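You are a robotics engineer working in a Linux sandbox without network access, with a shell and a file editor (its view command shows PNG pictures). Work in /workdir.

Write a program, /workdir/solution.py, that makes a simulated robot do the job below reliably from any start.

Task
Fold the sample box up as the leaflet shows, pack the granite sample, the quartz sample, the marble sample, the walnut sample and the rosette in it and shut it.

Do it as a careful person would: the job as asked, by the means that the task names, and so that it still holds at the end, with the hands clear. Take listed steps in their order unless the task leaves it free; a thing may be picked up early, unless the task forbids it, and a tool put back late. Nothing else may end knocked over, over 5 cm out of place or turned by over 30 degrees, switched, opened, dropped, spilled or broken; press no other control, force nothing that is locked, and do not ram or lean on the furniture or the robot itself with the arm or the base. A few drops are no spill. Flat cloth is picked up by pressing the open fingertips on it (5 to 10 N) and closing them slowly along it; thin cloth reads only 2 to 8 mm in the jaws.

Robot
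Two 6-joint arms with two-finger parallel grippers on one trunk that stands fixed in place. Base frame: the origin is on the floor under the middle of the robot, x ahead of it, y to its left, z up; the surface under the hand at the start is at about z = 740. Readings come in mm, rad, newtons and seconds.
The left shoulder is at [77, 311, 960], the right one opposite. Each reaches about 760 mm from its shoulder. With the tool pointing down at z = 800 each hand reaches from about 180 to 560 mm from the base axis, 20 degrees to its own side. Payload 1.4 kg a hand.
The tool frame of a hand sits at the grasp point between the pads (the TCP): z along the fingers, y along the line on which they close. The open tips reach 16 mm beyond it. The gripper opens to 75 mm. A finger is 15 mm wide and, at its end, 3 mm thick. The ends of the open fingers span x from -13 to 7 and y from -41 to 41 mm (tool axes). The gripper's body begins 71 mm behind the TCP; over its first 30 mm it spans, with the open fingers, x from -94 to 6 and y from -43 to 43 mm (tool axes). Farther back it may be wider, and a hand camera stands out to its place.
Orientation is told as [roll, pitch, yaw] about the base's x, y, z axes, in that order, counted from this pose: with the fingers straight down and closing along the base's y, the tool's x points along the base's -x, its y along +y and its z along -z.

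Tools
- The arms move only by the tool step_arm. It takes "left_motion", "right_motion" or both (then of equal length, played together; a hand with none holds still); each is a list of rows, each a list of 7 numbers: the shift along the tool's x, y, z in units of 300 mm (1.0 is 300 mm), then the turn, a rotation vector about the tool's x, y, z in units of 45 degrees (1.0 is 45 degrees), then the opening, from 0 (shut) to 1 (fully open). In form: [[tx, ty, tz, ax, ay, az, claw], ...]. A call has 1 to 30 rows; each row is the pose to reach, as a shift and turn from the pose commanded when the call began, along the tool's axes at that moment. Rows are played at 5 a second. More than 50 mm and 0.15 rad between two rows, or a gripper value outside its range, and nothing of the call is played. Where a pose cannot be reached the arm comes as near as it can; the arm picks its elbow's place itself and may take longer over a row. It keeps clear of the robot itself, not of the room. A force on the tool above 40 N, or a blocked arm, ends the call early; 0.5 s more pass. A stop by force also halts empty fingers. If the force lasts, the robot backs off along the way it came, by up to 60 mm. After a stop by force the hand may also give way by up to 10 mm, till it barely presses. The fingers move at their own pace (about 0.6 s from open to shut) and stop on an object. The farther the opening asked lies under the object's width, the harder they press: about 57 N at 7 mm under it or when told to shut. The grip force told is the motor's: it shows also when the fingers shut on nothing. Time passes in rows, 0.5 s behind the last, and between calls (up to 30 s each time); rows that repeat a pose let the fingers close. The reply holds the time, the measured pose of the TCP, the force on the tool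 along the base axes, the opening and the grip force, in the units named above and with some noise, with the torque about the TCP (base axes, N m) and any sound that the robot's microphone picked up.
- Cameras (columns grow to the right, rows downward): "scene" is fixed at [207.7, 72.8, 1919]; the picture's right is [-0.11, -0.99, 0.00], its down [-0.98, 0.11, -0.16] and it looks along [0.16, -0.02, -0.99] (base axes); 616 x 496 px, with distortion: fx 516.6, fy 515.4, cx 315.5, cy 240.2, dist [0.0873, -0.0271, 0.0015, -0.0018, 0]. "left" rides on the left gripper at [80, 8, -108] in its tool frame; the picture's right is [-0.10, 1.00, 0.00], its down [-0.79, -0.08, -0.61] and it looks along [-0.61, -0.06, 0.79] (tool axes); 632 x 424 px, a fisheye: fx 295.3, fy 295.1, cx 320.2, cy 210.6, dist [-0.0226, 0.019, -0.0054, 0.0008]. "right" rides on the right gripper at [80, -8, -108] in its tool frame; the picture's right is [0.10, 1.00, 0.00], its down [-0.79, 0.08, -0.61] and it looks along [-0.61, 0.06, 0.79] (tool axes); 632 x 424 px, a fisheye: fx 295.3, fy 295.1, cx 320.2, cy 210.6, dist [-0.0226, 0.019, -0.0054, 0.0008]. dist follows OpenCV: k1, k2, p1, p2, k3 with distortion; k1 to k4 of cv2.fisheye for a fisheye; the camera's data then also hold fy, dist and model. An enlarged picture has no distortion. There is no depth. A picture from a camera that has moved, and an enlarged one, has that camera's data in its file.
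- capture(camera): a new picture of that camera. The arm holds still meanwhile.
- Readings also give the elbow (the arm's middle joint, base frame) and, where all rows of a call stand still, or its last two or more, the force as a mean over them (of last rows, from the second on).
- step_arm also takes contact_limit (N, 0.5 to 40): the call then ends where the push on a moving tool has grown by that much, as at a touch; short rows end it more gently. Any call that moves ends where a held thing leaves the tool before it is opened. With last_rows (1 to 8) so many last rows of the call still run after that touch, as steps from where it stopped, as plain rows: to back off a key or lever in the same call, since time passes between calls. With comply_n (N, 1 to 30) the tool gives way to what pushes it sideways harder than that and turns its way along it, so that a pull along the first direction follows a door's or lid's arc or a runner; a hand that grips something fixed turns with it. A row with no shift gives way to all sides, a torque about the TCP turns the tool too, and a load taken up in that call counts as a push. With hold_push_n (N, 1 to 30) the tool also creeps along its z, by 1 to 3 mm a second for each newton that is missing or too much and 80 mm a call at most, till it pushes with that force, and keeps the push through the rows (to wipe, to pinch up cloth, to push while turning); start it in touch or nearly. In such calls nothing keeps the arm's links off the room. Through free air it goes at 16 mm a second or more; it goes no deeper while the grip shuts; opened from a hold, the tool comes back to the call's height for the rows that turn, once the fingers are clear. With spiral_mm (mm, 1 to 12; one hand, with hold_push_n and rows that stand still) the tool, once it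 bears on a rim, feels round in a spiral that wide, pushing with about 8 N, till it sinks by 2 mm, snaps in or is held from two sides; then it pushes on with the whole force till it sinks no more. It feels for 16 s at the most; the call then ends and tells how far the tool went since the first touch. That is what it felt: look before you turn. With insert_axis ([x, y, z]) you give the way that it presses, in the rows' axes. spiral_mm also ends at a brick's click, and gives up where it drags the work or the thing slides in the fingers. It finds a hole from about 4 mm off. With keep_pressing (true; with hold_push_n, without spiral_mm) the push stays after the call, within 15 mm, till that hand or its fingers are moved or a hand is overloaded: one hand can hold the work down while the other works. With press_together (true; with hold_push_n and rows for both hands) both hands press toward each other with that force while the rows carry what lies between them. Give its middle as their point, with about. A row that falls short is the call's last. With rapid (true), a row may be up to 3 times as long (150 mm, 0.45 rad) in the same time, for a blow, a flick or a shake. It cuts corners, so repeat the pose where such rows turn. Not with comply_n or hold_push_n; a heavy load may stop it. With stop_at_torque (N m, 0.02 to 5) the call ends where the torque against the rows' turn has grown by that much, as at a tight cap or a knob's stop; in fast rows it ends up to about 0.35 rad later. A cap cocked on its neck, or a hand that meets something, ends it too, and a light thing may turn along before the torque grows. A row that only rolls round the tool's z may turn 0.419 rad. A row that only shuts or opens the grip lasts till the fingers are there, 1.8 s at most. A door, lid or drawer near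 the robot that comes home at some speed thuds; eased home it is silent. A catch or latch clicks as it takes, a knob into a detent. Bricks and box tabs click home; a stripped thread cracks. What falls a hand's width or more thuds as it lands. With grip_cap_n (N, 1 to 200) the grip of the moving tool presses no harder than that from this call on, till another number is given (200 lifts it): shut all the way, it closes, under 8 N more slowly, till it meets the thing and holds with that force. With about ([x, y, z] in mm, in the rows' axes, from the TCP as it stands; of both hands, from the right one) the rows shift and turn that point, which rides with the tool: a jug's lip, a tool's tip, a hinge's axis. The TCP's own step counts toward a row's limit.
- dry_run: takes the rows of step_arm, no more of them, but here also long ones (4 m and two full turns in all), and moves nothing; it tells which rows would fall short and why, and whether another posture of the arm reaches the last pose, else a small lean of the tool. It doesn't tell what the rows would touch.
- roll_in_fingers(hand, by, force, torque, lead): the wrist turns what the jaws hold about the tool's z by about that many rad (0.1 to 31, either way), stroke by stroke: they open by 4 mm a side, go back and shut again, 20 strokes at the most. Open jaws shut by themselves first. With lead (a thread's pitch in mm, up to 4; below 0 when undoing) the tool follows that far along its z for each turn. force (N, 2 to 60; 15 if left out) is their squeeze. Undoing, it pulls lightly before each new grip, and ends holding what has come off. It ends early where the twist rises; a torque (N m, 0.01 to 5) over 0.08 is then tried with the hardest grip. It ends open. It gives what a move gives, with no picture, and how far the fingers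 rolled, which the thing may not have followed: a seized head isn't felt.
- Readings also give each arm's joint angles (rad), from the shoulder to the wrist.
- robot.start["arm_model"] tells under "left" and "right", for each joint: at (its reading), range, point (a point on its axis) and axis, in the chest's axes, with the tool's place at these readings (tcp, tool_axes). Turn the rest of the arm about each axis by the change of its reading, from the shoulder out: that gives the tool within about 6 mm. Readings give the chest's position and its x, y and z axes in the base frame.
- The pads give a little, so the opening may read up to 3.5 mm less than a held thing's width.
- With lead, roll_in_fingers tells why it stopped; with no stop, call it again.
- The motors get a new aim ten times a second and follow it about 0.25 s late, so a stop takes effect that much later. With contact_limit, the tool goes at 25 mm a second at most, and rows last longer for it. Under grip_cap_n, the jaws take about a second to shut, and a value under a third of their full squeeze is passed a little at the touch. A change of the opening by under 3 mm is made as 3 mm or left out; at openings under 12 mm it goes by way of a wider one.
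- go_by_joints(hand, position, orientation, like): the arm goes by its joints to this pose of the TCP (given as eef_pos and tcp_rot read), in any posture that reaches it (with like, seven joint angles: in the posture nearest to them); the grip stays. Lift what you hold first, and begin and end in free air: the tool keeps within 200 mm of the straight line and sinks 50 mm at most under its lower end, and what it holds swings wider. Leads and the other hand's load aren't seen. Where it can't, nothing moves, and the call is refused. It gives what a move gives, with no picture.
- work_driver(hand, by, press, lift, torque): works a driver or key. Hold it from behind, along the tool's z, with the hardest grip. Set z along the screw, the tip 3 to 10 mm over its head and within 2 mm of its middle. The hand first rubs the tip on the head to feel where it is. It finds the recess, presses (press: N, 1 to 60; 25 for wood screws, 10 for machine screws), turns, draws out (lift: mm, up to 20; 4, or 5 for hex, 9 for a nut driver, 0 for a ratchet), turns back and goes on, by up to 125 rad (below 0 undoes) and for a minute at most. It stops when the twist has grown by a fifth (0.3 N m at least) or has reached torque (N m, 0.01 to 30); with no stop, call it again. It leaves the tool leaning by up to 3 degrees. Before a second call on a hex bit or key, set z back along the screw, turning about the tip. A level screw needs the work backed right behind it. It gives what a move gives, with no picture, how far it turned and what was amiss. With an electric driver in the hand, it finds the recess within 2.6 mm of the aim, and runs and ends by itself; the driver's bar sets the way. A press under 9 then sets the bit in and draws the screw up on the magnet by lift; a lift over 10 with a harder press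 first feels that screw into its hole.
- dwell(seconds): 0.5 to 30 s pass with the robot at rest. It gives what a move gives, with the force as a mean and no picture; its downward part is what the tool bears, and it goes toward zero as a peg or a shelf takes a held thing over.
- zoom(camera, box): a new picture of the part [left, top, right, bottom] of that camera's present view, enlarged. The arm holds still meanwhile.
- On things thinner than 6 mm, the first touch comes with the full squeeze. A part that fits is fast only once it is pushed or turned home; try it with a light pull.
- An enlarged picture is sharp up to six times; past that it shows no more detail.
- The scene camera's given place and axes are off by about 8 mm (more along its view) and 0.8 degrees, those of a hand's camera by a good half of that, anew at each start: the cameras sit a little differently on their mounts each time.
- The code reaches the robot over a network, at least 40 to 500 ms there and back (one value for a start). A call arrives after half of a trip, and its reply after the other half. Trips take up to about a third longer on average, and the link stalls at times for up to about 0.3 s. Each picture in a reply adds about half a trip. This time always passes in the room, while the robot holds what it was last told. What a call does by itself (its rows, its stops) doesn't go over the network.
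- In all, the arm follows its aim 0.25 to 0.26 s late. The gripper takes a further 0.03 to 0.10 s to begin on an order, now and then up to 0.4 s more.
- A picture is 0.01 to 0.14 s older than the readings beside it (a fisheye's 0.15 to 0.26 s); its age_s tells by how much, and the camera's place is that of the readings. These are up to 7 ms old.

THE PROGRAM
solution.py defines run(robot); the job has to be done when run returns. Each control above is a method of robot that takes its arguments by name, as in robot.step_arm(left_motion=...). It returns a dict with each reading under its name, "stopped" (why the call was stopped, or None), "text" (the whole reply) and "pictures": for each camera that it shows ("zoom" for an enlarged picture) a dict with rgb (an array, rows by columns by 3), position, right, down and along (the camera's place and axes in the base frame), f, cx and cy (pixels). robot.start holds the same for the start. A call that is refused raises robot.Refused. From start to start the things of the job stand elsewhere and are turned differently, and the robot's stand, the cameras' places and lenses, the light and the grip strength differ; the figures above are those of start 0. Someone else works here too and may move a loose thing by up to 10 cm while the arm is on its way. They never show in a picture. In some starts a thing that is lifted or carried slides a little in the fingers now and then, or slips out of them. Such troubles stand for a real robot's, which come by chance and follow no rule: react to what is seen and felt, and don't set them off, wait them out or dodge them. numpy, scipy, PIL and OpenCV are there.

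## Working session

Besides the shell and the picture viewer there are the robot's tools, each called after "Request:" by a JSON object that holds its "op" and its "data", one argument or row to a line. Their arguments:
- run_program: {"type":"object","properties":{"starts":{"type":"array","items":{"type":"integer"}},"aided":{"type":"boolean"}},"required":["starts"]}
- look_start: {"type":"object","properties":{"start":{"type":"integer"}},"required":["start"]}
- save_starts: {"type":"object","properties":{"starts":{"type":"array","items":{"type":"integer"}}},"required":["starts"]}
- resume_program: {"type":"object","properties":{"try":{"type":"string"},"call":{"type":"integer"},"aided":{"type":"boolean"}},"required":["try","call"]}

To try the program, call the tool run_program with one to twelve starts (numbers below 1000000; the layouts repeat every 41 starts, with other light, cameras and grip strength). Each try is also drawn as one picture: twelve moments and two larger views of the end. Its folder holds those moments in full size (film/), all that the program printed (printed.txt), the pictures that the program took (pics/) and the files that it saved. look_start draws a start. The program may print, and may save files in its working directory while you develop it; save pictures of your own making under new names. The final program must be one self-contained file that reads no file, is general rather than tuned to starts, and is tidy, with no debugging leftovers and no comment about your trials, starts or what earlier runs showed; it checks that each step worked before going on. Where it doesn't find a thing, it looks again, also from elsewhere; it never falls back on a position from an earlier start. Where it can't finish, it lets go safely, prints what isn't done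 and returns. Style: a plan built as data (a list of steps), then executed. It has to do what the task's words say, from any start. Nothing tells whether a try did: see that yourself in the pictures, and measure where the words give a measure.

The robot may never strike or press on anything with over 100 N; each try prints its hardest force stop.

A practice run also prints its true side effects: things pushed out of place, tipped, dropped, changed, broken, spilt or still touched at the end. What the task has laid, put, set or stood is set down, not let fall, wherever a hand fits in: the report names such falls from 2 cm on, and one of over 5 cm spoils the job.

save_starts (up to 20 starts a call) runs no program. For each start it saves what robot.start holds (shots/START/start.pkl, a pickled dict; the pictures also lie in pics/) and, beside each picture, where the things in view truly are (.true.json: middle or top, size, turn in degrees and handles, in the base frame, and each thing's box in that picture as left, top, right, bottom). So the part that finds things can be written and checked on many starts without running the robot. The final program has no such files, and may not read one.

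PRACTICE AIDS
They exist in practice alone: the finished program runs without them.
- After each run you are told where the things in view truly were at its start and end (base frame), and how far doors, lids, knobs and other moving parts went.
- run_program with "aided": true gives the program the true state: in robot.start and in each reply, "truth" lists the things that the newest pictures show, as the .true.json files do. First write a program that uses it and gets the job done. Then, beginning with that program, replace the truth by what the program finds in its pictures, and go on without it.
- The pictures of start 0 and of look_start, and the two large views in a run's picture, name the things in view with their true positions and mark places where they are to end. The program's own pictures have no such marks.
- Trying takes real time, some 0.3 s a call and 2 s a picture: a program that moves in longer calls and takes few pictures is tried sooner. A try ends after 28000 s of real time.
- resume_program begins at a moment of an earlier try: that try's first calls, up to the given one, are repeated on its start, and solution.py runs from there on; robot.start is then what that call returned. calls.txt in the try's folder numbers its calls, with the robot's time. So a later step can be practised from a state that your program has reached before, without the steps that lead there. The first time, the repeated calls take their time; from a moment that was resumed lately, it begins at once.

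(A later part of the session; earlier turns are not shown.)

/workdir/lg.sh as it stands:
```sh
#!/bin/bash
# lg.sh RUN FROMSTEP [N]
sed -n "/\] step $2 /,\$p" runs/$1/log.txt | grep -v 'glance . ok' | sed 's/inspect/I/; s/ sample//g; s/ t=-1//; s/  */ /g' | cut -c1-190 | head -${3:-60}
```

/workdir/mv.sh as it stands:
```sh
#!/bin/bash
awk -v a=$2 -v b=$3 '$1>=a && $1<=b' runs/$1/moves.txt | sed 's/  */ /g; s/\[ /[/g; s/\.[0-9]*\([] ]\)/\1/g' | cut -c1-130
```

```bash
cd /workdir && cat src/h_watch.py; ./lg.sh 109_start67 23 14
```

```text
# ------------------------------------------------- moving about and looking

def tilted(x, y, z, pitch, roll, spin):
    return Pose((x, y, z), rx(roll) @ ry(-pitch) @ rz(spin) @ TOOL_DOWN)


PARK = {"left": tilted(235, 480, 960, 0, 0, -50), "right": tilted(235, -480, 960, 0, 0, 50)}
OVERVIEWS = [[("right", tilted(250, -240, 1040, 10, 0, 0)), ("right", tilted(250, -160, 1080, 10, 15, -45)),
              ("left", tilted(250, 240, 1080, 20, 0, -45)), ("left", tilted(250, 0, 1080, 30, 0, 45))],
             [("left", tilted(250, 80, 1080, 10, -15, -45)), ("left", tilted(300, 200, 1040, 5, 0, 0)),
              ("right", tilted(250, -80, 1080, 10, 15, 90)), ("right", tilted(350, -80, 1080, 10, 15, 90))]]
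POSE_DOUBT = vec(4, 4, 1.2, 1.5, 0.35, 0.35)
WANTED = np.r_[1.2, 1.2, 0.4, 3, 1, 1, np.full(len(JOINTED), 3.0)]    # the doubt that a good look leaves
SLIM = 15.0                                                            # an opening at which the fingers hide little


def differ(a, b):
    """How far the corners of the box lie apart at two poses."""
    return norm(a.p - b.p) + 2 * abs(wrap(a.yaw() - b.yaw()))


class Watch:
    """Takes the hands through free air and keeps the scene up to date."""

    def __init__(self, robot):
        self.body = Body(robot)
        self.arms = self.body.arms
        self.scene = Scene(self.arms)
        self.shape = BoxShape(self.scene)
        self.lenses = {h: View(robot.start["pictures"][h]) for h in HANDS}
        self.doubt = np.full(len(JOINTED), 0.3)
        self.dice = np.random.default_rng(0)
        self.faults = Trouble, robot.Refused, ValueError, IndexError

    def way_room(self, hand, stops, gap, laden):
        """The room along a way by the joints, beyond what its two ends have."""
        scene, other = self.scene, self.arms[OTHER[hand]]
        stops = np.clip(stops, LOWEST + 1, HIGHEST - 1)
        q = np.concatenate([np.linspace(a, b, 10) for a, b in zip(stops, stops[1:])]) + self.arms[hand].offset
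        tools, body = tool_at(hand, q), balls(hand, q)
        rooms = [apart(body, balls(other.name, other.q + other.offset)), (scene.off_furniture(body) - BALL_RADII).min(-1),
                 tools.p[:, 2] - TABLE_Z - 40]
        if scene.box:
            card = tools.inv().spread(scene.box @ card_points(scene.angles))
            rooms.append(off_hand(card, 50 if laden else gap).min(-1))
            if laden:
                rooms.append(outside(card, vec(-42, -30, -10), vec(42, 30, 22)).min(-1))
        rooms = np.array(rooms)
        return (rooms - np.minimum(rooms[:, [0, -1]].min(1) - 3, 20)[:, None]).min()

    def travel(self, hand, goal, gap=None, laden=False):
        """Takes a hand through free air; tells whether it got there."""
        arm = self.arms[hand]
        gap = arm.gap if gap is None else gap
        start, end = arm.q_goal, arm.solve(goal)
        ways = [[end]]
        for height in (870, 930, 1000, 1080):
            first, last = (arm.solve(p.shifted(UP * max(0, height - p.p[2]))) for p in (arm.goal, goal))
            ways += [[first, last, end], [first, arm.solve(PARK[hand].shifted(UP * max(0, height - 960))), last, end]]
        ways = ways[:1] + ways[1::2] + ways[2::2]
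        rooms = [self.way_room(hand, [start] + way, gap, laden) for way in ways]
        stop = self.body.move({hand: self.body.swing(hand, ways[np.argmax(np.minimum(rooms, 0))], gap) + [To(rows=2)]}, rapid=not laden)
        if not stop and (arm.in_doubt or norm(arm.pose.p - arm.goal.p) > 12):
            self.body.wait(0.6)
            arm.recover_aim()
            stop = self.body.move({hand: [To(goal, gap, rows=2)]})
        return not stop and norm(arm.pose.p - arm.goal.p) < 12

    def park(self, *hands):
        for hand in hands or HANDS:
            for _ in range(3):
                if norm(self.arms[hand].goal.p - PARK[hand].p) > 20:
                    self.travel(hand, PARK[hand])

    def look(self, hand):
        return Sight(self.body.robot.capture(camera=hand)["pictures"][hand], self.arms[hand], self.arms[OTHER[hand]])

    def look_from(self, hand, pose, gap=SLIM):
        self.travel(hand, pose, gap)
        self.body.wait(0.5)
        return self.look(hand)

    def tour(self, views, gap=SLIM):
        sights = []
        for hand, pose in views:
            self.park(OTHER[hand])
            sights.append(self.look_from(hand, pose, gap))
        return sights

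    def viewpoints(self, hand, target, near, far):
        """Poses, drawn by lot, at which a hand has room and its camera has a point in view."""
        arm, other, u = self.arms[hand], self.arms[OTHER[hand]], self.dice.uniform(-1, 1, (6, 6000))
        R = rx(42 * u[0]) @ ry(42 * u[1]) @ rz(180 * u[2]) @ TOOL_DOWN
        rays = unit(np.c_[0.12 * u[3] - 0.32, 0.4 * u[4], np.ones(len(R))]) * np.interp(u[5], (-1, 1), (near, far))[:, None]
        tools = Pose(target, R) @ Pose(-rays - arm.mount.p)
        q = joints_for(hand, tools)
        fit = np.flatnonzero((self.scene.arm_room(hand, q) > 10) & (tools.p[:, 2] > TABLE_Z + 90))[:400]
        tools, body, card = tools[fit], balls(hand, q[fit]), self.scene.box @ card_points(self.scene.angles)[::4]
        room = np.min([apart(body, balls(other.name, other.q + other.offset)), off_hand(tools.inv().spread(card), SLIM).min(-1),
                       (norm(body[:, :, None] - card).min(-1) - BALL_RADII).min(-1)], 0)
        return tools[np.flatnonzero(room > 25)[:250]]

    def view_from(self, hand, tools, gap):
        """The box's edge points as the camera would have them at these poses: their weights and the ways out."""
        arm, lens = self.arms[hand], self.lenses[hand]
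        cameras = tools @ arm.mount
        points, _, out, kind = self.shape.outline(np.tile(box_state(self.scene), (len(tools.p), 1)), cameras.p, 2)
        seen = sample(past_gripper(lens, arm.mount, gap), lens.project(points, cameras[:, None])) * ~through(cameras.p[:, None], points, *CHEST)
        return seen * WEIGHT[kind] ** 2 / (2 + (norm(points - cameras.p[:, None]) / 280) ** 2), out

    # The first look round

    def survey(self):
        """Finds the blank, the leaflet, the table and the samples, and calibrates the arms on the blank."""
        scene = self.scene
        for views in OVERVIEWS * 2:
            sights = self.tour(views, OPEN)
            scene.box, shots = find_blank(sights)
            if not shots:
                continue
            scene.leaflet = find_leaflet(sights, [s.clear_of(self.shape.hides) for s in sights])
            close = [sight for hand in HANDS for sight in self.tour(self.calibration_views(hand))]
            fits = [(sight.arm.name, sight.q, *fit_blank(sight, scene.box)) for sight in close]
            good = [fit[:4] for fit in fits if fit[4] > 60]
            scene.box, misses = calibrate(self.arms, shots + good, scene.box)
            if len(good) > 0.7 * len(close) and np.percentile(misses, 80) < 8:
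                break
        else:
            raise Trouble("the flat box is not to be made out")
        for sight in sights + close:
            sight.place()
        scene.box = on_table(*scene.box.p[:2], scene.box.yaw())
        scene.leaflet = find_leaflet(sights, [s.clear_of(self.shape.hides) for s in sights])
        scene.corners = map_table(sights + close, [s.clear_of(self.shape.hides, scene.behind_leaflet) for s in sights + close])
        scene.edge = scene.corners[0][0]
        self.hunt(sights + close)

    def calibration_views(self, hand):
        """Views of the blank from postures that differ as much as they can."""
        self.park(OTHER[hand])
        tools = self.viewpoints(hand, self.scene.box @ vec(0, 40, 0), 230, 420)
        weight = self.view_from(hand, tools, SLIM)[0].sum(1)
        tools = tools[weight > 0.7 * np.percentile(weight, 90)]
        q, picks = joints_for(hand, tools), [0]
        spaced = q / (q.std(0) + 8)
        for _ in range(8):
            picks.append(norm(spaced[:, None] - spaced[picks]).min(1).argmax())
        return [(hand, tools[i]) for i in sorted(set(picks[1:]), key=lambda i: q[i, 5])]

    # Following the box

    def vantage(self, hand, doubt, used):
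        """The pose from which a hand's camera would tell most of what is in doubt, and how much doubt it would leave."""
        arm, state = self.arms[hand], box_state(self.scene)
        moved = self.shape.outline(state + np.r_[[0 * state], 0.01 * np.eye(len(state))], self.scene.box @ vec(9, 9, 900), 2)[0]
        shifts = np.clip((moved[1:] - moved[0]) / 0.01, -6, 6)
        share = (norm(shifts) * (doubt / WANTED)[:, None])[6:].sum(0) + 1e-6
        tools = self.viewpoints(hand, (np.average(moved[0], 0, share) + moved[0].mean(0)) / 2, 250, 430)
        if not len(tools.p):
            return np.inf, hand, next(pose for h, pose in OVERVIEWS[len(used) % 2] if h == hand)
        weight, out = self.view_from(hand, tools, SLIM)
        J = np.einsum("knj,hnj->hnk", shifts, out)
        left = np.diagonal(np.linalg.inv(np.swapaxes(J * weight[..., None], 1, 2) @ J + np.diag(doubt ** -2.0)), 0, 1, 2)
        cost = (left / WANTED ** 2).sum(1) - weight.sum(1) / 20 + np.abs(joints_for(hand, tools) - arm.q_goal).sum(1) / 500
        cost += sum(3 * np.exp(-(norm((tools @ arm.mount.p) - sight.pose.p) / 110) ** 2) for sight in used)
        return cost.min(), hand, tools[cost.argmin()]

    def adopt(self, state, left):
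        self.scene.box, self.doubt = on_table(*state[:3]), left[6:]
        self.scene.angles.update({name: angle if angle > 1.5 or name == "lid" else 0.0 for name, angle in zip(JOINTED, state[6:])})
        if latched(self.scene.angles):
            self.scene.angles.update(LATCHED)

    def guess(self, outcome):
        """The state that the box has if the work has left these angles, and the doubt about it."""
        angles = {**self.scene.angles, **outcome}
        creep = np.array([25 if name in outcome else 3 if abs(angles[name]) > 3 else 0.8 for name in JOINTED])
        doubt = np.minimum(np.hypot(self.doubt, creep), np.where(creep > 3, 25, 5.9))
        doubt[[latched(angles) and name in LATCHED for name in JOINTED]] = 0.3
        return np.r_[state_of(self.scene.box), [angles[name] for name in JOINTED]], np.r_[POSE_DOUBT * (2, 2, 2, 1, 1, 1), doubt]

    def inspect(self, hand, *outcomes, alone=True):
        """Finds the box again after it was worked on. Each outcome has angles that the work may have left;
        the first is the one that takes most room."""
        outcomes, sights = outcomes or ({},), []
        if alone:
            self.park(OTHER[hand])
        guesses = [self.guess(outcome) for outcome in outcomes]
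        self.scene.angles.update(outcomes[0])
        left, needed = guesses[0][1], [0, 1, 2] + [6 + JOINTED.index(name) for name in outcomes[0]]
        for attempt in range(7):
            _, hand, pose = min((self.vantage(h, left, sights) for h in (HANDS if alone and attempt else [hand])), key=lambda v: v[0])
            if alone:
                self.park(OTHER[hand])
            sights.append(self.look_from(hand, pose))
            if len(sights) < min(len(outcomes), 2):
                continue
            state, left, share, _ = max((follow_box(sights[-2:], self.shape, *guess, NEARBY) for guess in guesses), key=lambda fit: fit[3])
            if share < 0.55:
                wider = np.r_[30, 30, 8, POSE_DOUBT[3:], np.full(len(JOINTED), 4.0 * attempt)]
                guesses = [(prior, np.maximum(doubt, wider)) for prior, doubt in guesses]
                left = guesses[0][1]
                if alone and attempt in (2, 4):
                    self.look_round(guesses, OVERVIEWS[attempt // 4])
                continue
            self.adopt(state, left)
            if (left[needed] < 1.7 * WANTED[needed]).all() or attempt > 1:
                return sights
        raise Trouble("the box is not to be made out")

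    def look_round(self, guesses, views):
        """Looks the whole table over for the box and moves the guesses to where it is found."""
        sights = self.tour(views)
        state, _, share, _ = max((follow_box(sights, self.shape, *guess, ANYWHERE) for guess in guesses), key=lambda fit: fit[3])
        if share > 0.45:
            self.scene.box = on_table(*state[:3])
            for prior, _ in guesses:
                prior[:3] = state[:3]

    def glance(self, sight):
        """Sets the box's pose right by a look from near by; tells whether it was about where it was thought to be."""
        state, _, share, _ = follow_box([sight], self.shape, box_state(self.scene), np.r_[POSE_DOUBT, np.clip(self.doubt, 0.5, 3)])
        if share > 0.5:
            self.scene.box = on_table(*state[:3])
        return share > 0.5

    # Following the samples

    def hunt(self, sights=()):
        """Looks the table over for the samples that are not packed."""
        scene, sights = self.scene, list(sights)
        names = [name for name in SAMPLES if name not in scene.packed]
        for views in [[]] * bool(sights) + OVERVIEWS:
            sights += self.tour(views)
            masks = [sight.clear_of(self.shape.hides, scene.behind_leaflet) for sight in sights]
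            scene.samples = find_samples(sights, masks, scene.corners, names, self.shape.hides)
            if len(scene.samples) == len(names):
                return

    def spot(self, sights, name, place, far=16, turn=15):
        """The pose of a sample that is thought to lie near a place, or None."""
        others = [(self.scene.box @ p).p[:2] for n, p in self.scene.packed.items() if n != name and place.p[2] < TABLE_Z + 10]
        shape = BlockShape(name, self.shape.hides, Pose(UP * (place.p[2] - TABLE_Z)))
        state, score, share = fit_block(sights, shape, state_of(place), far, turn, others)
        return on_table(*state[:3]).shifted(shape.frame.p) if share > 0.4 and score > 3 else None
[511 cpu=284] step 23 roll the inner wall in
 carry r Pinch 62 [ 397. -11. -162.] -> [ 337. -11. -117.]
 #519 I x1 box [ 339. -10. -116.] err -1,-1/-0.1
 carry l Pinch 64 [ 337. -11. -117.] -> [397. 59. -12.]
 #528 I x1 box [418. 57. -12.] err -2,-0/-0.4
 begin r Roll(side=-1,alon=-58,tilt=0,rest=30) Hold(pres=27)
 <560 step_arm ['r'] 6 rows: stopped in row 6 (right hand): the held thing left the tool; | >
 <576 dwell [] 0 rows: None | heard: click, click>
 #589 I x2 box [436. 71. -10.] err 2,2/-0.5 FW=90(90) WT=79(77) IW=100(102) RS=89 RFE=90(90) LS=89(89) LFE=90(90)
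[589 cpu=328] step 24 pack the granite
 #592 spot gra [-4.7 1.1] err [-3.2 2.5] [268.0, 344.0, 750.0]
 held gra w 49.8 [-3.6 0.3 0.4] [-0.1 -1.2 -0.1]
 #604 spot gra [-3. 1.4] err [-2.4 0.7] [388.0, 119.0, 754.0]
[604 cpu=329] step 25 pack the quartz
```

```bash
cd /workdir && grep -n "step 2[0-3]\|BW=" runs/109_start67/log.txt | cut -c1-200 | head -20; ./mv.sh 109_start67 535 590
```

```text
134:[423 t=-1 cpu=238] step 20 lift the back wall
138:  #441 inspect x1 box [ 395. -218. -176.] err 0,4/0.5 BW=29(31)
139:[441 t=-1 cpu=241] step 21 fold the back wall up
146:  #465 inspect x1 box [ 395. -324. -162.] err -1,4/0.1 BW=35(35)
147:[465 t=-1 cpu=251] step 21 fold the back wall up (try 2)
152:  #488 inspect x1 box [ 395. -328. -162.] err 3,5/-0.0 BW=41
153:[488 t=-1 cpu=257] step 22 fold the front wall up
161:[511 t=-1 cpu=284] step 23 roll the inner wall in
220:  #722 inspect x2 box [332.  82. -55.] err -2,-1/-0.2 BW=5(4) LID=0 FLAP=71
229:  #748 inspect x2 box [332.  85. -55.] err -4,1/-0.0 BW=4(4) LID=2 FLAP=68
238:  #773 inspect x2 box [322.  76. -57.] err -3,-2/-0.7 BW=5(5) LID=1 FLAP=70
251:  #810 inspect x2 box [376. 103. -42.] err -2,-0/-0.2 BW=2(5) LID=7 FLAP=63
262:  #840 inspect x2 box [374. 103. -43.] err -4,2/-0.1 BW=4 LID=2 FLAP=68
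537 r tip [-56 -73 71] goal [-58 -69 73] F [-0 -5 -0] w 74.9/75 g 2 
538 r tip [-56 -72 67] goal [-58 -69 71] F [2 -5 2] w 71.0/70 g 1 
539 r tip [-56 -70 66] goal [-58 -65 71] F [-2 -9 5] w 71.0/70 g 1 
540 r tip [-55 -75 57] goal [-58 -75 50] F [-0 -4 2] w 23.8/24 g 1 
541 r tip [-55 -73 55] goal [-58 -75 50] F [-1 -5 6] w 23.8/24 g 1 
542 r tip [-55 -73 54] goal [-58 -74 50] F [-2 -5 8] w 24.1/24 g 2 
543 r tip [-55 -72 52] goal [-58 -74 50] F [-2 -4 9] w 24.1/24 g 3 
544 r tip [-54 -74 53 ] goal [-58 -78 50] F [1 1 6] w 24.1/24 g 3 
545 r tip [-53 -76 53] goal [-58 -81 50] F [-0 0 7] w 24.1/24 g 3 
546 l tip [6 21 87 ] goal [2 14 90] F [-0 -0 -3 ] w 0.0/0 g 42 
548 l tip [116 -24 40] goal [93 -29 32] F [4 0 0 ] w 0.0/0 g 43 
549 l tip [114 -17 88] goal [107 -29 92] F [10 -1 -0] w 44.2/44 g 0 
551 l tip [-96 61 26] goal [-93 50 32] F [-2 1 10] w 3.3/0 g 54 
552 r tip [-56 -63 53] goal [-58 -65 47] F [-1 -3 10] w 49.5/48 g 2 
553 l tip [-103 56 87] goal [-107 50 91] F [1 0 -2] w 43.6/44 g 0 
555 l tip [-63 111 98] goal [-68 110 99] F [1 1 -4] w 0.0/0 g 41 
556 r tip [-52 -65 49] goal [-58 -66 50] F [-0 -1 15] w 38.6/38 g 2 
558 r tip [-51 -66 41] goal [-58 -67 44] F [0 0 22] w 36.0/35 g 3 
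560 r tip [-57 -65 45] goal [-57 -65 45] F [5 3 0] w 29.7/29 g 4 stopped in row 6 (right hand): the held thing left the tool; the 
562 r tip [-43 -69 15] goal [-58 -68 39] F [-4 3 25 ] w 31.0/32 g 6 
564 r tip [-27 -83 3] goal [-58 -77 16] F [-4 -2 23] w 9.2/0 g 57 
565 r tip [-27 -83 3] goal [-58 -77 16] F [-3 -0 24] w 9.2/0 g 57 
566 r tip [-27 -83 2] goal [-58 -77 16] F [-2 1 26] w 9.9/0 g 10 
568 r tip [-27 -82 2] goal [-58 -77 16] F [-1 1 26] w 9.2/0 g 56 
569 r tip [-27 -82 2] goal [-58 -77 16] F [-4 -1 26] w 9.9/0 g 9 
571 r tip [-27 -82 1] goal [-58 -77 16] F [-1 0 25] w 9.2/0 g 57 
572 r tip [-27 -82 1] goal [-58 -77 16] F [-1 1 25] w 9.9/0 g 9 
574 r tip [-27 -81 1] goal [-58 -77 16] F [-4 -2 25] w 9.2/0 g 57 
575 r tip [-27 -81 1] goal [-58 -77 16] F [-4 -1 26] w 9.9/0 g 9 
577 l tip [-123 153 108] goal [-123 152 109] F [4 0 -0] w 0.0/0 g 42 
578 r tip [-54 -84 85] goal [-58 -81 96] F [2 2 0] w 69.6/70 g 0 
```

```bash
cd /workdir && for s in 46 51 53 54 55 56 57 58 62 63 67 74; do echo "== $s"; ./lg.sh 109_start$s 23 40 | sed '/step 24/,$d' | grep -v carry | cut -c1-150; done
```

```text
== 46
[439 cpu=326] step 23 roll the inner wall in
 #446 I x1 box [383. -12. -18.] err 2,1/-0.3
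 #454 I x1 box [410. -45. -94.] err 1,-2/0.3
 #462 I x1 box [ 410. -47. -168.] err -1,-1/0.7
 begin l Roll(side=1,alon=58,tilt=0,rest=36) Hold(pres=27)
 <499 dwell [] 0 rows: None | heard: click, click>
 #508 I x2 box [ 411. -67. -166.] err 3,0/-0.1 FW=90(90) WT=79(79) IW=100(100) FLAP=87(70!) RS=89(89) RFE=90(90) LS=89 LFE=90(90)
== 51
[466 cpu=324] step 23 roll the inner wall in
 #474 I x1 box [ 399. -175. -153.] err 1,2/0.6
 begin l Roll(side=-1,alon=-58,tilt=12,rest=36) Hold(pres=27)
 <516 dwell [] 0 rows: None | heard: click, click>
 #525 I x2 box [ 397. -168. -153.] err 0,2/0.3 FW=90(90) WT=79(79) IW=100(100) FLAP=75(69!) RS=89 RFE=90(90) LS=89(89) LFE=90(90)
== 53
[452 cpu=234] step 23 roll the inner wall in
 #460 I x1 box [ 415. -174. -150.] err -0,-1/-0.2
 begin l Roll(side=-1,alon=-58,tilt=12,rest=38) Hold(pres=27)
 <489 step_arm ['l'] 6 rows: stopped in row 6 (left hand): the held thing left the tool; | >
 <499 dwell [] 0 rows: None | heard: click, click>
 #512 I x2 box [ 414. -169. -150.] err -0,-0/-0.2 FW=90(90) WT=79(78) IW=100(101) RS=89 RFE=90(90) LS=89(89) LFE=90(90)
== 54
[479 cpu=300] step 23 roll the inner wall in
 #487 I x1 box [ 427. -166. -158.] err -2,-3/0.7
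 begin l Roll(side=-1,alon=-42,tilt=0,rest=37) Hold(pres=27)
 #582 I x2 box [ 425. -165. -159.] err -2,1/0.3 FW=90(90) WT=79(76) IW=100(103) RS=89(88) RFE=90(90) LS=89 LFE=90(90)
== 55
[441 cpu=234] step 23 roll the inner wall in
 #449 I x1 box [ 437. -194. -161.] err 0,-0/-0.4
 begin l Roll(side=-1,alon=-42,tilt=-12,rest=35) Hold(pres=27)
 <463 step_arm ['l'] 4 rows: stopped in row 4 (left hand): the arm was blocked (hand on s | >
 <495 step_arm ['r'] 7 rows: None | right hand out of reach, approached as far as the arm can: row 5 (row >
 <497 step_arm ['r'] 2 rows: None | right hand out of reach, approached as far as the arm can: row 1 (row >
 #499 I x4 box [ 449. -232. -166.] err 1,2/-0.4 FW=50(51) WT=11(2!) IW=55(62!)
[499 cpu=293] step 23 roll the inner wall in (try 2)
 #508 I x1 box [ 419. -163. -150.] err -0,-1/-0.1 WT=10(2!) IW=56(62!)
 begin l Roll(side=-1,alon=-58,tilt=12,rest=47) Hold(pres=27)
 #536 I x3 box [ 422. -164. -151.] err -1,1/-0.5 FW=47(54!) WT=30(1!) IW=41(63!)
[536 cpu=318] step 23 roll the inner wall in (try 3)
 begin l Roll(side=-1,alon=-58,tilt=12,rest=47) Hold(pres=27)
 <559 step_arm ['r'] 7 rows: None | right hand out of reach, approached as far as the arm can: row 5 (row >
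 <561 step_arm ['r'] 2 rows: None | right hand out of reach, approached as far as the arm can: row 1 (row >
 #569 I x3 box [ 421. -161. -151.] err -2,-2/-0.7 FW=41(43) WT=20(2!) IW=49(65!)
[569 cpu=328] step 23 roll the inner wall in (try 4)
 begin l Roll(side=-1,alon=-58,tilt=12,rest=41) Hold(pres=27)
 <584 step_arm ['l'] 4 rows: stopped in row 4 (left hand): the arm was blocked (hand on s | >
 #600 I x3 box [ 427. -179. -154.] err -0,1/0.0 FW=37(42!) WT=32(2!) IW=41(65!)
 let go
[604 t=1655 cpu=341] END
== 56
[519 cpu=251] step 23 roll the inner wall in
 #527 I x1 box [ 429. -176. -155.] err -2,-3/1.2
 begin l Roll(side=-1,alon=-58,tilt=0,rest=36) Hold(pres=27)
 <597 step_arm ['l'] 1 rows: None | heard: click, click>
 #607 I x2 box [ 428. -179. -157.] err -1,1/0.6 FW=90(90) WT=79(80) IW=100(99) RS=89(89) RFE=90(90) LS=89 LFE=90(90)
== 57
[437 cpu=289] step 23 roll the inner wall in
 #445 I x1 box [ 405. -117. -101.] err -0,-1/-0.6
 #453 I x1 box [ 407. -46. -162.] err 1,0/-0.2
 begin l Roll(side=1,alon=42,tilt=-12,rest=37) Hold(pres=27)
 <491 dwell [] 0 rows: None | heard: click, click>
 #500 I x2 box [ 419. -46. -160.] err -2,1/-0.4 FW=90(90) WT=79(79) IW=100(100) RS=89(89) RFE=90(90) LS=89(89) LFE=90(90)
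== 58
[450 cpu=309] step 23 roll the inner wall in
 #458 I x1 box [ 431. -148. -149.] err 1,2/-0.0
 begin l Roll(side=-1,alon=-58,tilt=12,rest=35) Hold(pres=27)
 <514 dwell [] 0 rows: None | heard: click, click>
 #523 I x2 box [ 432. -145. -150.] err -0,1/0.4 FW=90(90) WT=79(79) IW=100(100) RS=89(89) RFE=90(90) LS=89(89) LFE=90(90)
== 62
[606 cpu=382] step 23 roll the inner wall in
 #613 I x1 box [ 299. -216. -45.] err -4,-2/0.1
 #621 I x1 box [ 390. -39. -164.] err 1,-1/0.4
 begin l Roll(side=1,alon=42,tilt=-12,rest=40) Hold(pres=27)
 <663 step_arm ['l'] 1 rows: None | heard: click, click>
 #673 I x2 box [ 401. -60. -163.] err -1,-0/0.4 FW=90(90) WT=79(79) IW=100(100) RS=89(89) RFE=90(90) LS=89(89) LFE=90(90)
== 63
[515 cpu=271] step 23 roll the inner wall in
 #523 I x1 box [ 427. -198. -160.] err 0,1/0.6
 begin l Roll(side=-1,alon=-42,tilt=-12,rest=39) Hold(pres=27)
 <560 step_arm ['l'] 6 rows: stopped in row 6 (left hand): the held thing left the tool; | >
 <562 step_arm ['l'] 12 rows: stopped in row 12 (left hand): the arm was blocked (hand on | >
 <564 step_arm ['l'] 12 rows: stopped in row 12 (left hand): the arm was blocked; the comm | >
 <620 step_arm ['l'] 20 rows: None | left hand out of reach, approached as far as the arm can: row 2 (row 2>
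 <622 step_arm ['l'] 23 rows: None | left hand out of reach, approached as far as the arm can: row 3 (row 3>
 <625 step_arm ['l'] 4 rows: None | left hand out of reach, approached as far as the arm can: row 1 (row 1>
 #635 I x3 box [ 426. -193. -159.] err 1,-0/0.3 FW=53(52) WT=32(32) IW=67(68) RS=70(73) RFE=74(75) LS=74 LFE=75
[635 cpu=317] step 23 roll the inner wall in (try 2)
 begin l Roll(side=-1,alon=-42,tilt=-12,rest=53) Hold(pres=27)
 <665 step_arm ['l'] 6 rows: stopped in row 6 (left hand): the held thing left the tool; | >
 <675 step_arm ['l'] 1 rows: None | heard: click, click>
 #690 I x2 box [ 422. -189. -160.] err 2,1/-0.2 FW=90(90) WT=79(80) IW=100(99) RS=89(89) RFE=90(90) LS=89 LFE=90
== 67
[511 cpu=284] step 23 roll the inner wall in
 #519 I x1 box [ 339. -10. -116.] err -1,-1/-0.1
 #528 I x1 box [418. 57. -12.] err -2,-0/-0.4
 begin r Roll(side=-1,alon=-58,tilt=0,rest=30) Hold(pres=27)
 <560 step_arm ['r'] 6 rows: stopped in row 6 (right hand): the held thing left the tool; | >
 <576 dwell [] 0 rows: None | heard: click, click>
 #589 I x2 box [436. 71. -10.] err 2,2/-0.5 FW=90(90) WT=79(77) IW=100(102) RS=89 RFE=90(90) LS=89(89) LFE=90(90)
== 74
[512 cpu=322] step 23 roll the inner wall in
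 #520 I x1 box [441. 26. -77.] err 0,-2/0.4
 #528 I x1 box [408. 60. -18.] err -1,-3/-0.1
 begin r Roll(side=-1,alon=-42,tilt=-12,rest=36) Hold(pres=27)
 <568 dwell [] 0 rows: None | heard: click, click>
 #577 I x2 box [413. 67. -18.] err -1,1/0.7 FW=90(90) WT=79(78) IW=100(101) RS=89 RFE=90(90) LS=89(89) LFE=90(90)
```

```bash
cd /workdir && cat runs/1[01]*_start*/moves.txt | grep -o 'stopped in.*' | sed 's/row [0-9]*/row N/; s/(left hand)/(H)/; s/(right hand)/(H)/; s/[0-9.]* N/X N/g; s/[0-9]* mm/X mm/g' | sort | uniq -c | sort -rn | cut -c1-420 | head
```

```text
     28 stopped in rowX N (H): the arm was blocked (hand on something outside); the commanded pose is now the measured one
     18 stopped in rowX N (H): the held thing left the tool; the commanded pose is now the measured one
     14 stopped in rowX N (H): the force on the tool passed its limit at X N (the readings are from after the stop); the commanded pose is now the measured one
      2 stopped in rowX N (H): the arm was blocked; the commanded pose is now the measured one
```

```bash
cd /workdir && ./mv.sh 109_start63 552 580 | cut -c1-110; echo; ./mv.sh 109_start63 660 676 | cut -c1-110; echo; ./mv.sh 109_start53 484 500 | cut -c1-110
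```

```text
552 l tip [-41 -64 49 ] goal [-42 -67 46] F [1 -2 13] w 37.2/36 g 8 
554 l tip [-40 -65 47] goal [-42 -67 44] F [0 -2 13 ] w 36.5/35 g 5 
556 l tip [-41 -66 45] goal [-42 -67 42] F [1 -1 14 ] w 34.8/34 g 9 
558 l tip [-40 -68 37] goal [-42 -68 40 ] F [-0 -0 12] w 33.5/33 g 1 
560 l tip [-48 -65 46] goal [-48 -65 46] F [-0 1 1] w 27.2/27 g 2 stopped in row 6 (left hand): the held thing
562 l tip [-46 -64 38] goal [-46 -64 38] F [-1 -0 1 ] w 31.8/33 g 2 stopped in row 12 (left hand): the arm was
564 l tip [-45 -63 35] goal [-45 -63 35] F [-0 1 -0] w 29.8/29 g 5 stopped in row 12 (left hand): the arm was 
566 l tip [-39 -78 19] goal [-42 -77 16] F [-2 -1 24] w 8.5/0 g 40 
567 l tip [-39 -78 19] goal [-42 -77 16] F [-2 5 25 ] w 8.2/0 g 40 
568 l tip [-39 -79 19 ] goal [-42 -77 16] F [-3 1 26] w 8.2/0 g 40 
570 l tip [-38 -79 19 ] goal [-42 -77 16] F [-2 1 26] w 8.5/0 g 40 
571 l tip [-38 -79 18] goal [-42 -77 16] F [-2 -2 26] w 8.5/0 g 40 
573 l tip [-38 -79 18] goal [-42 -77 16] F [-2 -2 26] w 8.5/0 g 40 
574 l tip [-38 -79 18] goal [-42 -77 16] F [-2 1 25] w 8.5/0 g 40 
576 l tip [-38 -79 19] goal [-42 -77 16] F [-1 -0 25] w 8.5/0 g 40 
577 l tip [-38 -79 19] goal [-42 -77 16] F [-2 0 25 ] w 8.5/0 g 39 
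579 l tip [-38 -79 19] goal [-42 -77 16] F [-2 -1 26] w 8.5/0 g 40 
580 l tip [-38 -79 19] goal [-42 -77 16] F [-1 0 26] w 8.5/0 g 40 

660 r tip [69 105 96] goal [68 110 99] F [-2 3 -1] w 0.0/0 g 44 
661 l tip [-30 -62 43] goal [-42 -66 50 ] F [0 -2 10] w 39.5/38 g 8 
663 l tip [-30 -67 35] goal [-42 -68 40] F [0 -0 10] w 32.5/33 g 6 
665 l tip [-34 -67 32] goal [-34 -67 32] F [-0 0 1] w 24.5/24 g 5 stopped in row 6 (left hand): the held thing
667 l tip [-32 -76 20] goal [-42 -77 16] F [1 -4 25] w 8.8/0 g 51 
668 l tip [-33 -78 19 ] goal [-42 -77 16] F [0 1 25] w 8.8/0 g 50 
669 l tip [-32 -77 18] goal [-42 -77 16] F [0 1 25] w 9.2/0 g 9 
671 l tip [-32 -78 17] goal [-42 -77 16] F [1 1 26] w 9.0/0 g 58 
672 l tip [-32 -78 17] goal [-42 -77 16] F [1 1 25] w 9.5/0 g 9 
674 l tip [-32 -78 16] goal [-42 -77 16] F [1 0 25] w 9.0/0 g 59 
675 l tip [-32 -78 16] goal [-42 -77 16] F [1 -2 25] w 9.5/0 g 9 

484 r tip [69 105 96] goal [68 109 99] F [-0 3 -1] w 0.0/0 g 38 
485 l tip [-59 -61 46] goal [-58 -66 50] F [-0 -0 13] w 39.4/38 g 10 
487 l tip [-60 -63 43] goal [-58 -67 42] F [0 -1 16] w 36.2/34 g 11 
489 l tip [-61 -67 33] goal [-61 -67 33] F [0 -0 -0] w 32.6/32 g 5 stopped in row 6 (left hand): the held thin
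491 l tip [-55 -76 23] goal [-58 -72 28] F [-2 -1 19] w 25.0/24 g 11 
493 l tip [-54 -84 14] goal [-58 -77 16] F [-3 -3 26] w 8.4/0 g 51 
494 l tip [-54 -85 14] goal [-58 -77 16] F [-3 -1 25] w 8.4/0 g 51 
495 l tip [-54 -85 13] goal [-58 -77 16] F [-3 -2 26] w 9.1/0 g 10 
497 l tip [-54 -85 13] goal [-58 -77 16] F [-2 -3 27] w 8.4/0 g 53 
498 l tip [-54 -85 13] goal [-58 -77 16] F [-2 0 27 ] w 9.4/0 g 10 
500 r tip [123 151 109 ] goal [123 152 109] F [-3 3 -1] w 0.0/0 g 38 
```

```bash
cd /workdir && cat tmp/roll.py; cat tmp/st.py | head -30; cat tmp/rl.py | head -40; sed -n 95,198p src/a_base.py
```

```text
import re, glob, sys
for d in sorted(sum((glob.glob('/workdir/runs/%s_start*' % r) for r in sys.argv[1:]), [])):
    L = open(d + '/log.txt').read().split('\n'); M = [l for l in open(d + '/moves.txt')]
    for i, l in enumerate(L):
        m = re.match(r'  begin (.) Roll\((.*?)\)', l)
        if not m: continue
        a = int([x for x in (re.match(r'  #(\d+)', k) for k in L[:i]) if x][-1][1]); e = next(k for k in L[i:] if ' inspect ' in k or 'LOST' in k); b = int(re.match(r'  #(\d+)', e)[1])
        out = []
        for k in M:
            n, h = k.split()[:2]
            if a < int(n) < b and h == m[1]:
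                v = [float(x) for x in re.findall(r'-?\d+\.?\d*', k.split(' w ')[0])[1:]]; w = float(re.search(r' w (\S+)/', k)[1])
                out.append('%s%.0f,%.0f%s' % ('' if abs(v[0] - v[3]) < 9 else 'x%+.0f:' % (v[0] - v[3]), v[1], v[2], 'STOP' * ('stopped' in k)) + ('|' if w < 12 else ''))
        s = ' '.join(out); s = s.split('|')[0] + ' +%d' % s.count('|')
        print(d[14:].replace('start', ''), m[1], re.sub('[a-z=]', '', m[2]), s, 'OK' if 'FW=90' in e else 'FAIL')
import re, glob, sys, numpy as np
rows = []
for f in sorted(sum((glob.glob('/workdir/runs/%s_start*/log.txt' % r) for r in sys.argv[1:]), [])):
    A, title, cur = {}, '', None
    for l in open(f):
        m = re.match(r'\[\d+ .*\] step (\d+) (.*)', l)
        if m: title = m[2]
        m = re.match(r'  begin (.) (Bend|Flip)\((.*?)\)', l)
        if m: cur = (m[1], m[2], dict(kv.split('=') for kv in m[3].split(',')))
        m = re.match(r'  #\d+ inspect x\d box \[(.*?)\] err (\S+) (.*)', l)
        if m and cur:
            key = 'IW' if 'inner' in title else 'FLAP' if 'flap' in title else ('R' if 'right' in title else 'L') + ('W' if 'wing' in title else 'S')
            a = float(re.search(r'\b%s=(-?\d+)' % key, m[3])[1]); b = A.get(key, 0); A[key] = a
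            ok = a > 55 if cur[1] == 'Bend' else a - b > 3.5
            x, y, yaw = map(float, m[1].split()); P = {'RS': (120, 0), 'LS': (-120, 0), 'IW': (0, -165), 'FLAP': (0, 305), 'RW': (112, 225), 'LW': (-112, 225)}[key]
            c, s = np.cos(np.radians(yaw)), np.sin(np.radians(yaw)); p = np.array([x + c * P[0] - s * P[1], y + s * P[0] + c * P[1]])
            d = p - (60, 300 if cur[0] == 'l' else -300)
            rows.append((cur[1], ok, f.split('/')[-2], key, cur[0], b, a, cur[2], np.hypot(*d), np.degrees(np.arctan2(d[1], d[0])), m[2])); cur = None
for kind in ('Flip', 'Bend'):
    R = [r for r in rows if r[0] == kind]; print(kind, sum(r[1] for r in R), len(R))
    for lo, hi in ((0, 300), (300, 350), (350, 400), (400, 450), (450, 700)): print('  reach', lo, '%d/%d' % (sum(r[1] for r in R if lo <= r[8] < hi), sum(lo <= r[8] < hi for r in R)), end='')
    print()
    for r in R:
        if not r[1]: print('  ', r[2], r[3], r[4], '%.0f->%.0f' % r[5:7], *['%s=%s' % (k, r[7][k]) for k in ('side', 'tilt', 'lean') if k in r[7]], 'reach %.0f az %.0f' % r[8:10], r[10])
# run-log loader: L = Looks('100_start43'); d = L.load(591); d['sight']
import sys, glob, pickle, os
sys.path.insert(0, '/workdir')
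import solution as S
from solution import *
class U(pickle.Unpickler):
    def find_class(self, m, n): return Exception if n == 'Refused' else super().find_class(m, n)
    def persistent_load(self, i): return None if i in ('robot', 'shape') else getattr(S, i)
class Looks:
    def __init__(s, run):
        s.dir = '/workdir/runs/' + run
        s.calls = sorted(int(f.split('_')[-1][:-4]) for f in glob.glob(s.dir + '/look_*.pkl'))
        pics = sorted((f for f in glob.glob(s.dir + '/pics/*.png') if 'zoom' not in f and '/000_' not in f), key=lambda f: int(os.path.basename(f).split('_')[0]))
        s.pics = dict(zip(s.calls, pics[-len(s.calls):]))
    def load(s, n):
        d = U(open(s.dir + '/look_%03d.pkl' % n, 'rb')).load()
        d['picture']['rgb'] = cv2.imread(s.pics[n])[..., ::-1].copy(); arms = d['scene'].arms
        d['sight'] = Sight(d['picture'], arms[d['hand']], arms[OTHER[d['hand']]])
        d['now'] = {t['name'][11:]: t['now'] for t in d['truth'] if 'now' in t}
        return d
    def state(s, n): return U(open(s.dir + '/state_%d.pkl' % n, 'rb')).load()[0]
def overlay(sight,shape,state,k=1,tol=1.2):
    im=cv2.resize(sight.rgb[...,::-1].copy(),None,fx=k,fy=k,interpolation=cv2.INTER_CUBIC)
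    o=shape.outline(state[None],sight.pose.p); m,kind=merits(sight,*o,tol); uv=sight.project(o[0][0])
    for u,mm,kk in zip(uv,m[0],kind[0]):
        if kk: cv2.circle(im,(int((u[0]+.5)*k*16-8),int((u[1]+.5)*k*16-8)),20,((0,200,0) if mm>.4 else (0,0,255)) if kk!=WEAK else ((255,200,0) if mm>.3 else (255,0,255)),-1,cv2.LINE_AA,4)
    return im
def brief(state): return ' '.join('%s=%.0f' % (SHORT[n], a) for n, a in zip(JOINTED, state[6:]) if abs(a) > 1.5)
        return np.einsum("...ij,...j->...i", self.R, np.asarray(other, float)) + self.p

    def spread(self, points):
        """All points mapped by each pose."""
        return points @ np.swapaxes(self.R, -1, -2) + self.p[..., None, :]

    def inv(self):
        back = np.swapaxes(self.R, -1, -2)
        return Pose(-np.einsum("...ij,...j->...i", back, self.p), back)

    def shifted(self, d):
        return Pose(self.p + d, self.R)

    def towards(self, other, t):
        return Pose(self.p + t * (other.p - self.p), rot(t * log_rot(other.R @ self.R.T)) @ self.R)

    def yaw(self):
        return np.degrees(np.arctan2(self.R[..., 1, 0], self.R[..., 0, 0]))


def turn_about(point, R):
    point = np.asarray(point, float)
    return Pose(point - R @ point, R)


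def on_table(x, y, yaw):
    return Pose(np.stack([x, y, np.full_like(x, TABLE_Z, float)], -1), rz(yaw))


def nudge(pose, x):
    return pose @ Pose(x[:3], rot(x[3:6]))


# -------------------------------------------------------------- kinematics
# Joints, in degrees and alike for both arms: azimuth, shoulder, elbow, wrist pitch, wrist swing, roll.

SHOULDER = {"left": vec(60, 300, 960), "right": vec(60, -300, 960)}
SHOULDER_OUT, UPPER_ARM, FOREARM, WRIST_LINK = 20.0, 264.0, np.hypot(245, 60), 74.0
FOREARM_KINK = np.degrees(np.arctan2(60, 245))
WRIST_TO_TCP = vec(44, 0, 166.3)
LOWEST = vec(-145, -88, FOREARM_KINK + 24, -88, -88, -118)
HIGHEST = vec(145, 118, 175, 88, 88, 118)
LINK_MASS = vec(1.47, 0.98, 0.47, 0.40, 0.70)


def arm_points(hand, q):
    """The shoulder, the elbow and the two joints of the wrist."""
    pitch = np.cumsum(q[..., 1:4], -1) - (0, FOREARM_KINK, 0)
    links = vec(UPPER_ARM, FOREARM, WRIST_LINK)
    start = np.zeros_like(q[..., :1])
    out = SHOULDER_OUT + np.concatenate([start, np.cumsum(links * sin(pitch), -1)], -1)
    high = np.concatenate([start, np.cumsum(links * cos(pitch), -1)], -1)
    return SHOULDER[hand] + np.stack([out * cos(q[..., :1]), out * sin(q[..., :1]), high], -1)


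def tool_at(hand, q):
    R = rz(q[..., 0]) @ ry(q[..., 1:4].sum(-1)) @ rx(q[..., 4]) @ rz(q[..., 5])
    return Pose(arm_points(hand, q)[..., 3, :] + R @ WRIST_TO_TCP, R)


def joints_for(hand, pose):
    """The joints for a pose; where it is too far, the elbow comes out below its range."""
    w = pose.p - pose.R @ WRIST_TO_TCP - SHOULDER[hand]
    azimuth = np.degrees(np.arctan2(w[..., 1], w[..., 0]))
    R = rz(-azimuth) @ pose.R
    swing = -np.degrees(np.arcsin(np.clip(R[..., 1, 2], -1, 1)))
    pitch = np.degrees(np.arctan2(R[..., 0, 2], R[..., 2, 2])) % 360
    across = R[..., 0, :] * cos(pitch)[..., None] - R[..., 2, :] * sin(pitch)[..., None]
    roll = np.degrees(np.arctan2(-across[..., 1], across[..., 0]))
    out = norm(w[..., :2]) - SHOULDER_OUT - WRIST_LINK * sin(pitch)
    high = w[..., 2] - WRIST_LINK * cos(pitch)
    c = (out ** 2 + high ** 2 - UPPER_ARM ** 2 - FOREARM ** 2) / (2 * UPPER_ARM * FOREARM)
    bend = np.degrees(np.arccos(np.clip(c, -1, 1)))
    shoulder = np.degrees(np.arctan2(out, high) - np.arctan2(FOREARM * sin(bend), UPPER_ARM + FOREARM * cos(bend)))
    elbow = bend + FOREARM_KINK
    return np.stack([azimuth, shoulder, elbow - 60 * np.maximum(c - 1, 0), pitch - shoulder - elbow, swing, roll], -1)


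def joint_room(q):
    """How far (degrees) the nearest joint is from the end of its range."""
    return np.minimum(q - LOWEST, HIGHEST - q).min(-1)


def joint_axes(hand, q):
    """A point on each joint's axis, and the axis."""
    points, R = arm_points(hand, q), rz(q[..., 0]) @ ry(q[..., 1:4].sum(-1))
    points = points[..., [0, 0, 1, 2, 3, 3], :]
    points[..., 0, :] = SHOULDER[hand]
    level = R[..., 1]
    return points, np.stack([UP + 0 * level, level, level, level, R[..., 0], (R @ rx(q[..., 4]))[..., 2]], -2)


def joint_torques(hand, q, wrench):
    """What the joints bear (N m) of a force (N) and torque (N mm) at the TCP."""
    points, axes = joint_axes(hand, q)
    lever = tool_at(hand, q).p[..., None, :] - points
    return (axes * (np.cross(lever, wrench[..., None, :3]) + wrench[..., None, 3:])).sum(-1) / 1000


def weight_torques(hand, q):
    points, axes = joint_axes(hand, q)
    middles = np.r_[(points[1:5] + points[2:6]) / 2, [tool_at(hand, q) @ (-40, 0, -90)]]
    pull = np.outer(LINK_MASS, -9.81e-3 * UP)
    return np.array([0.0] + [axes[i] @ np.cross(middles[i - 1:] - points[i], pull[i - 1:]).sum(0) for i in range(1, 6)])
```

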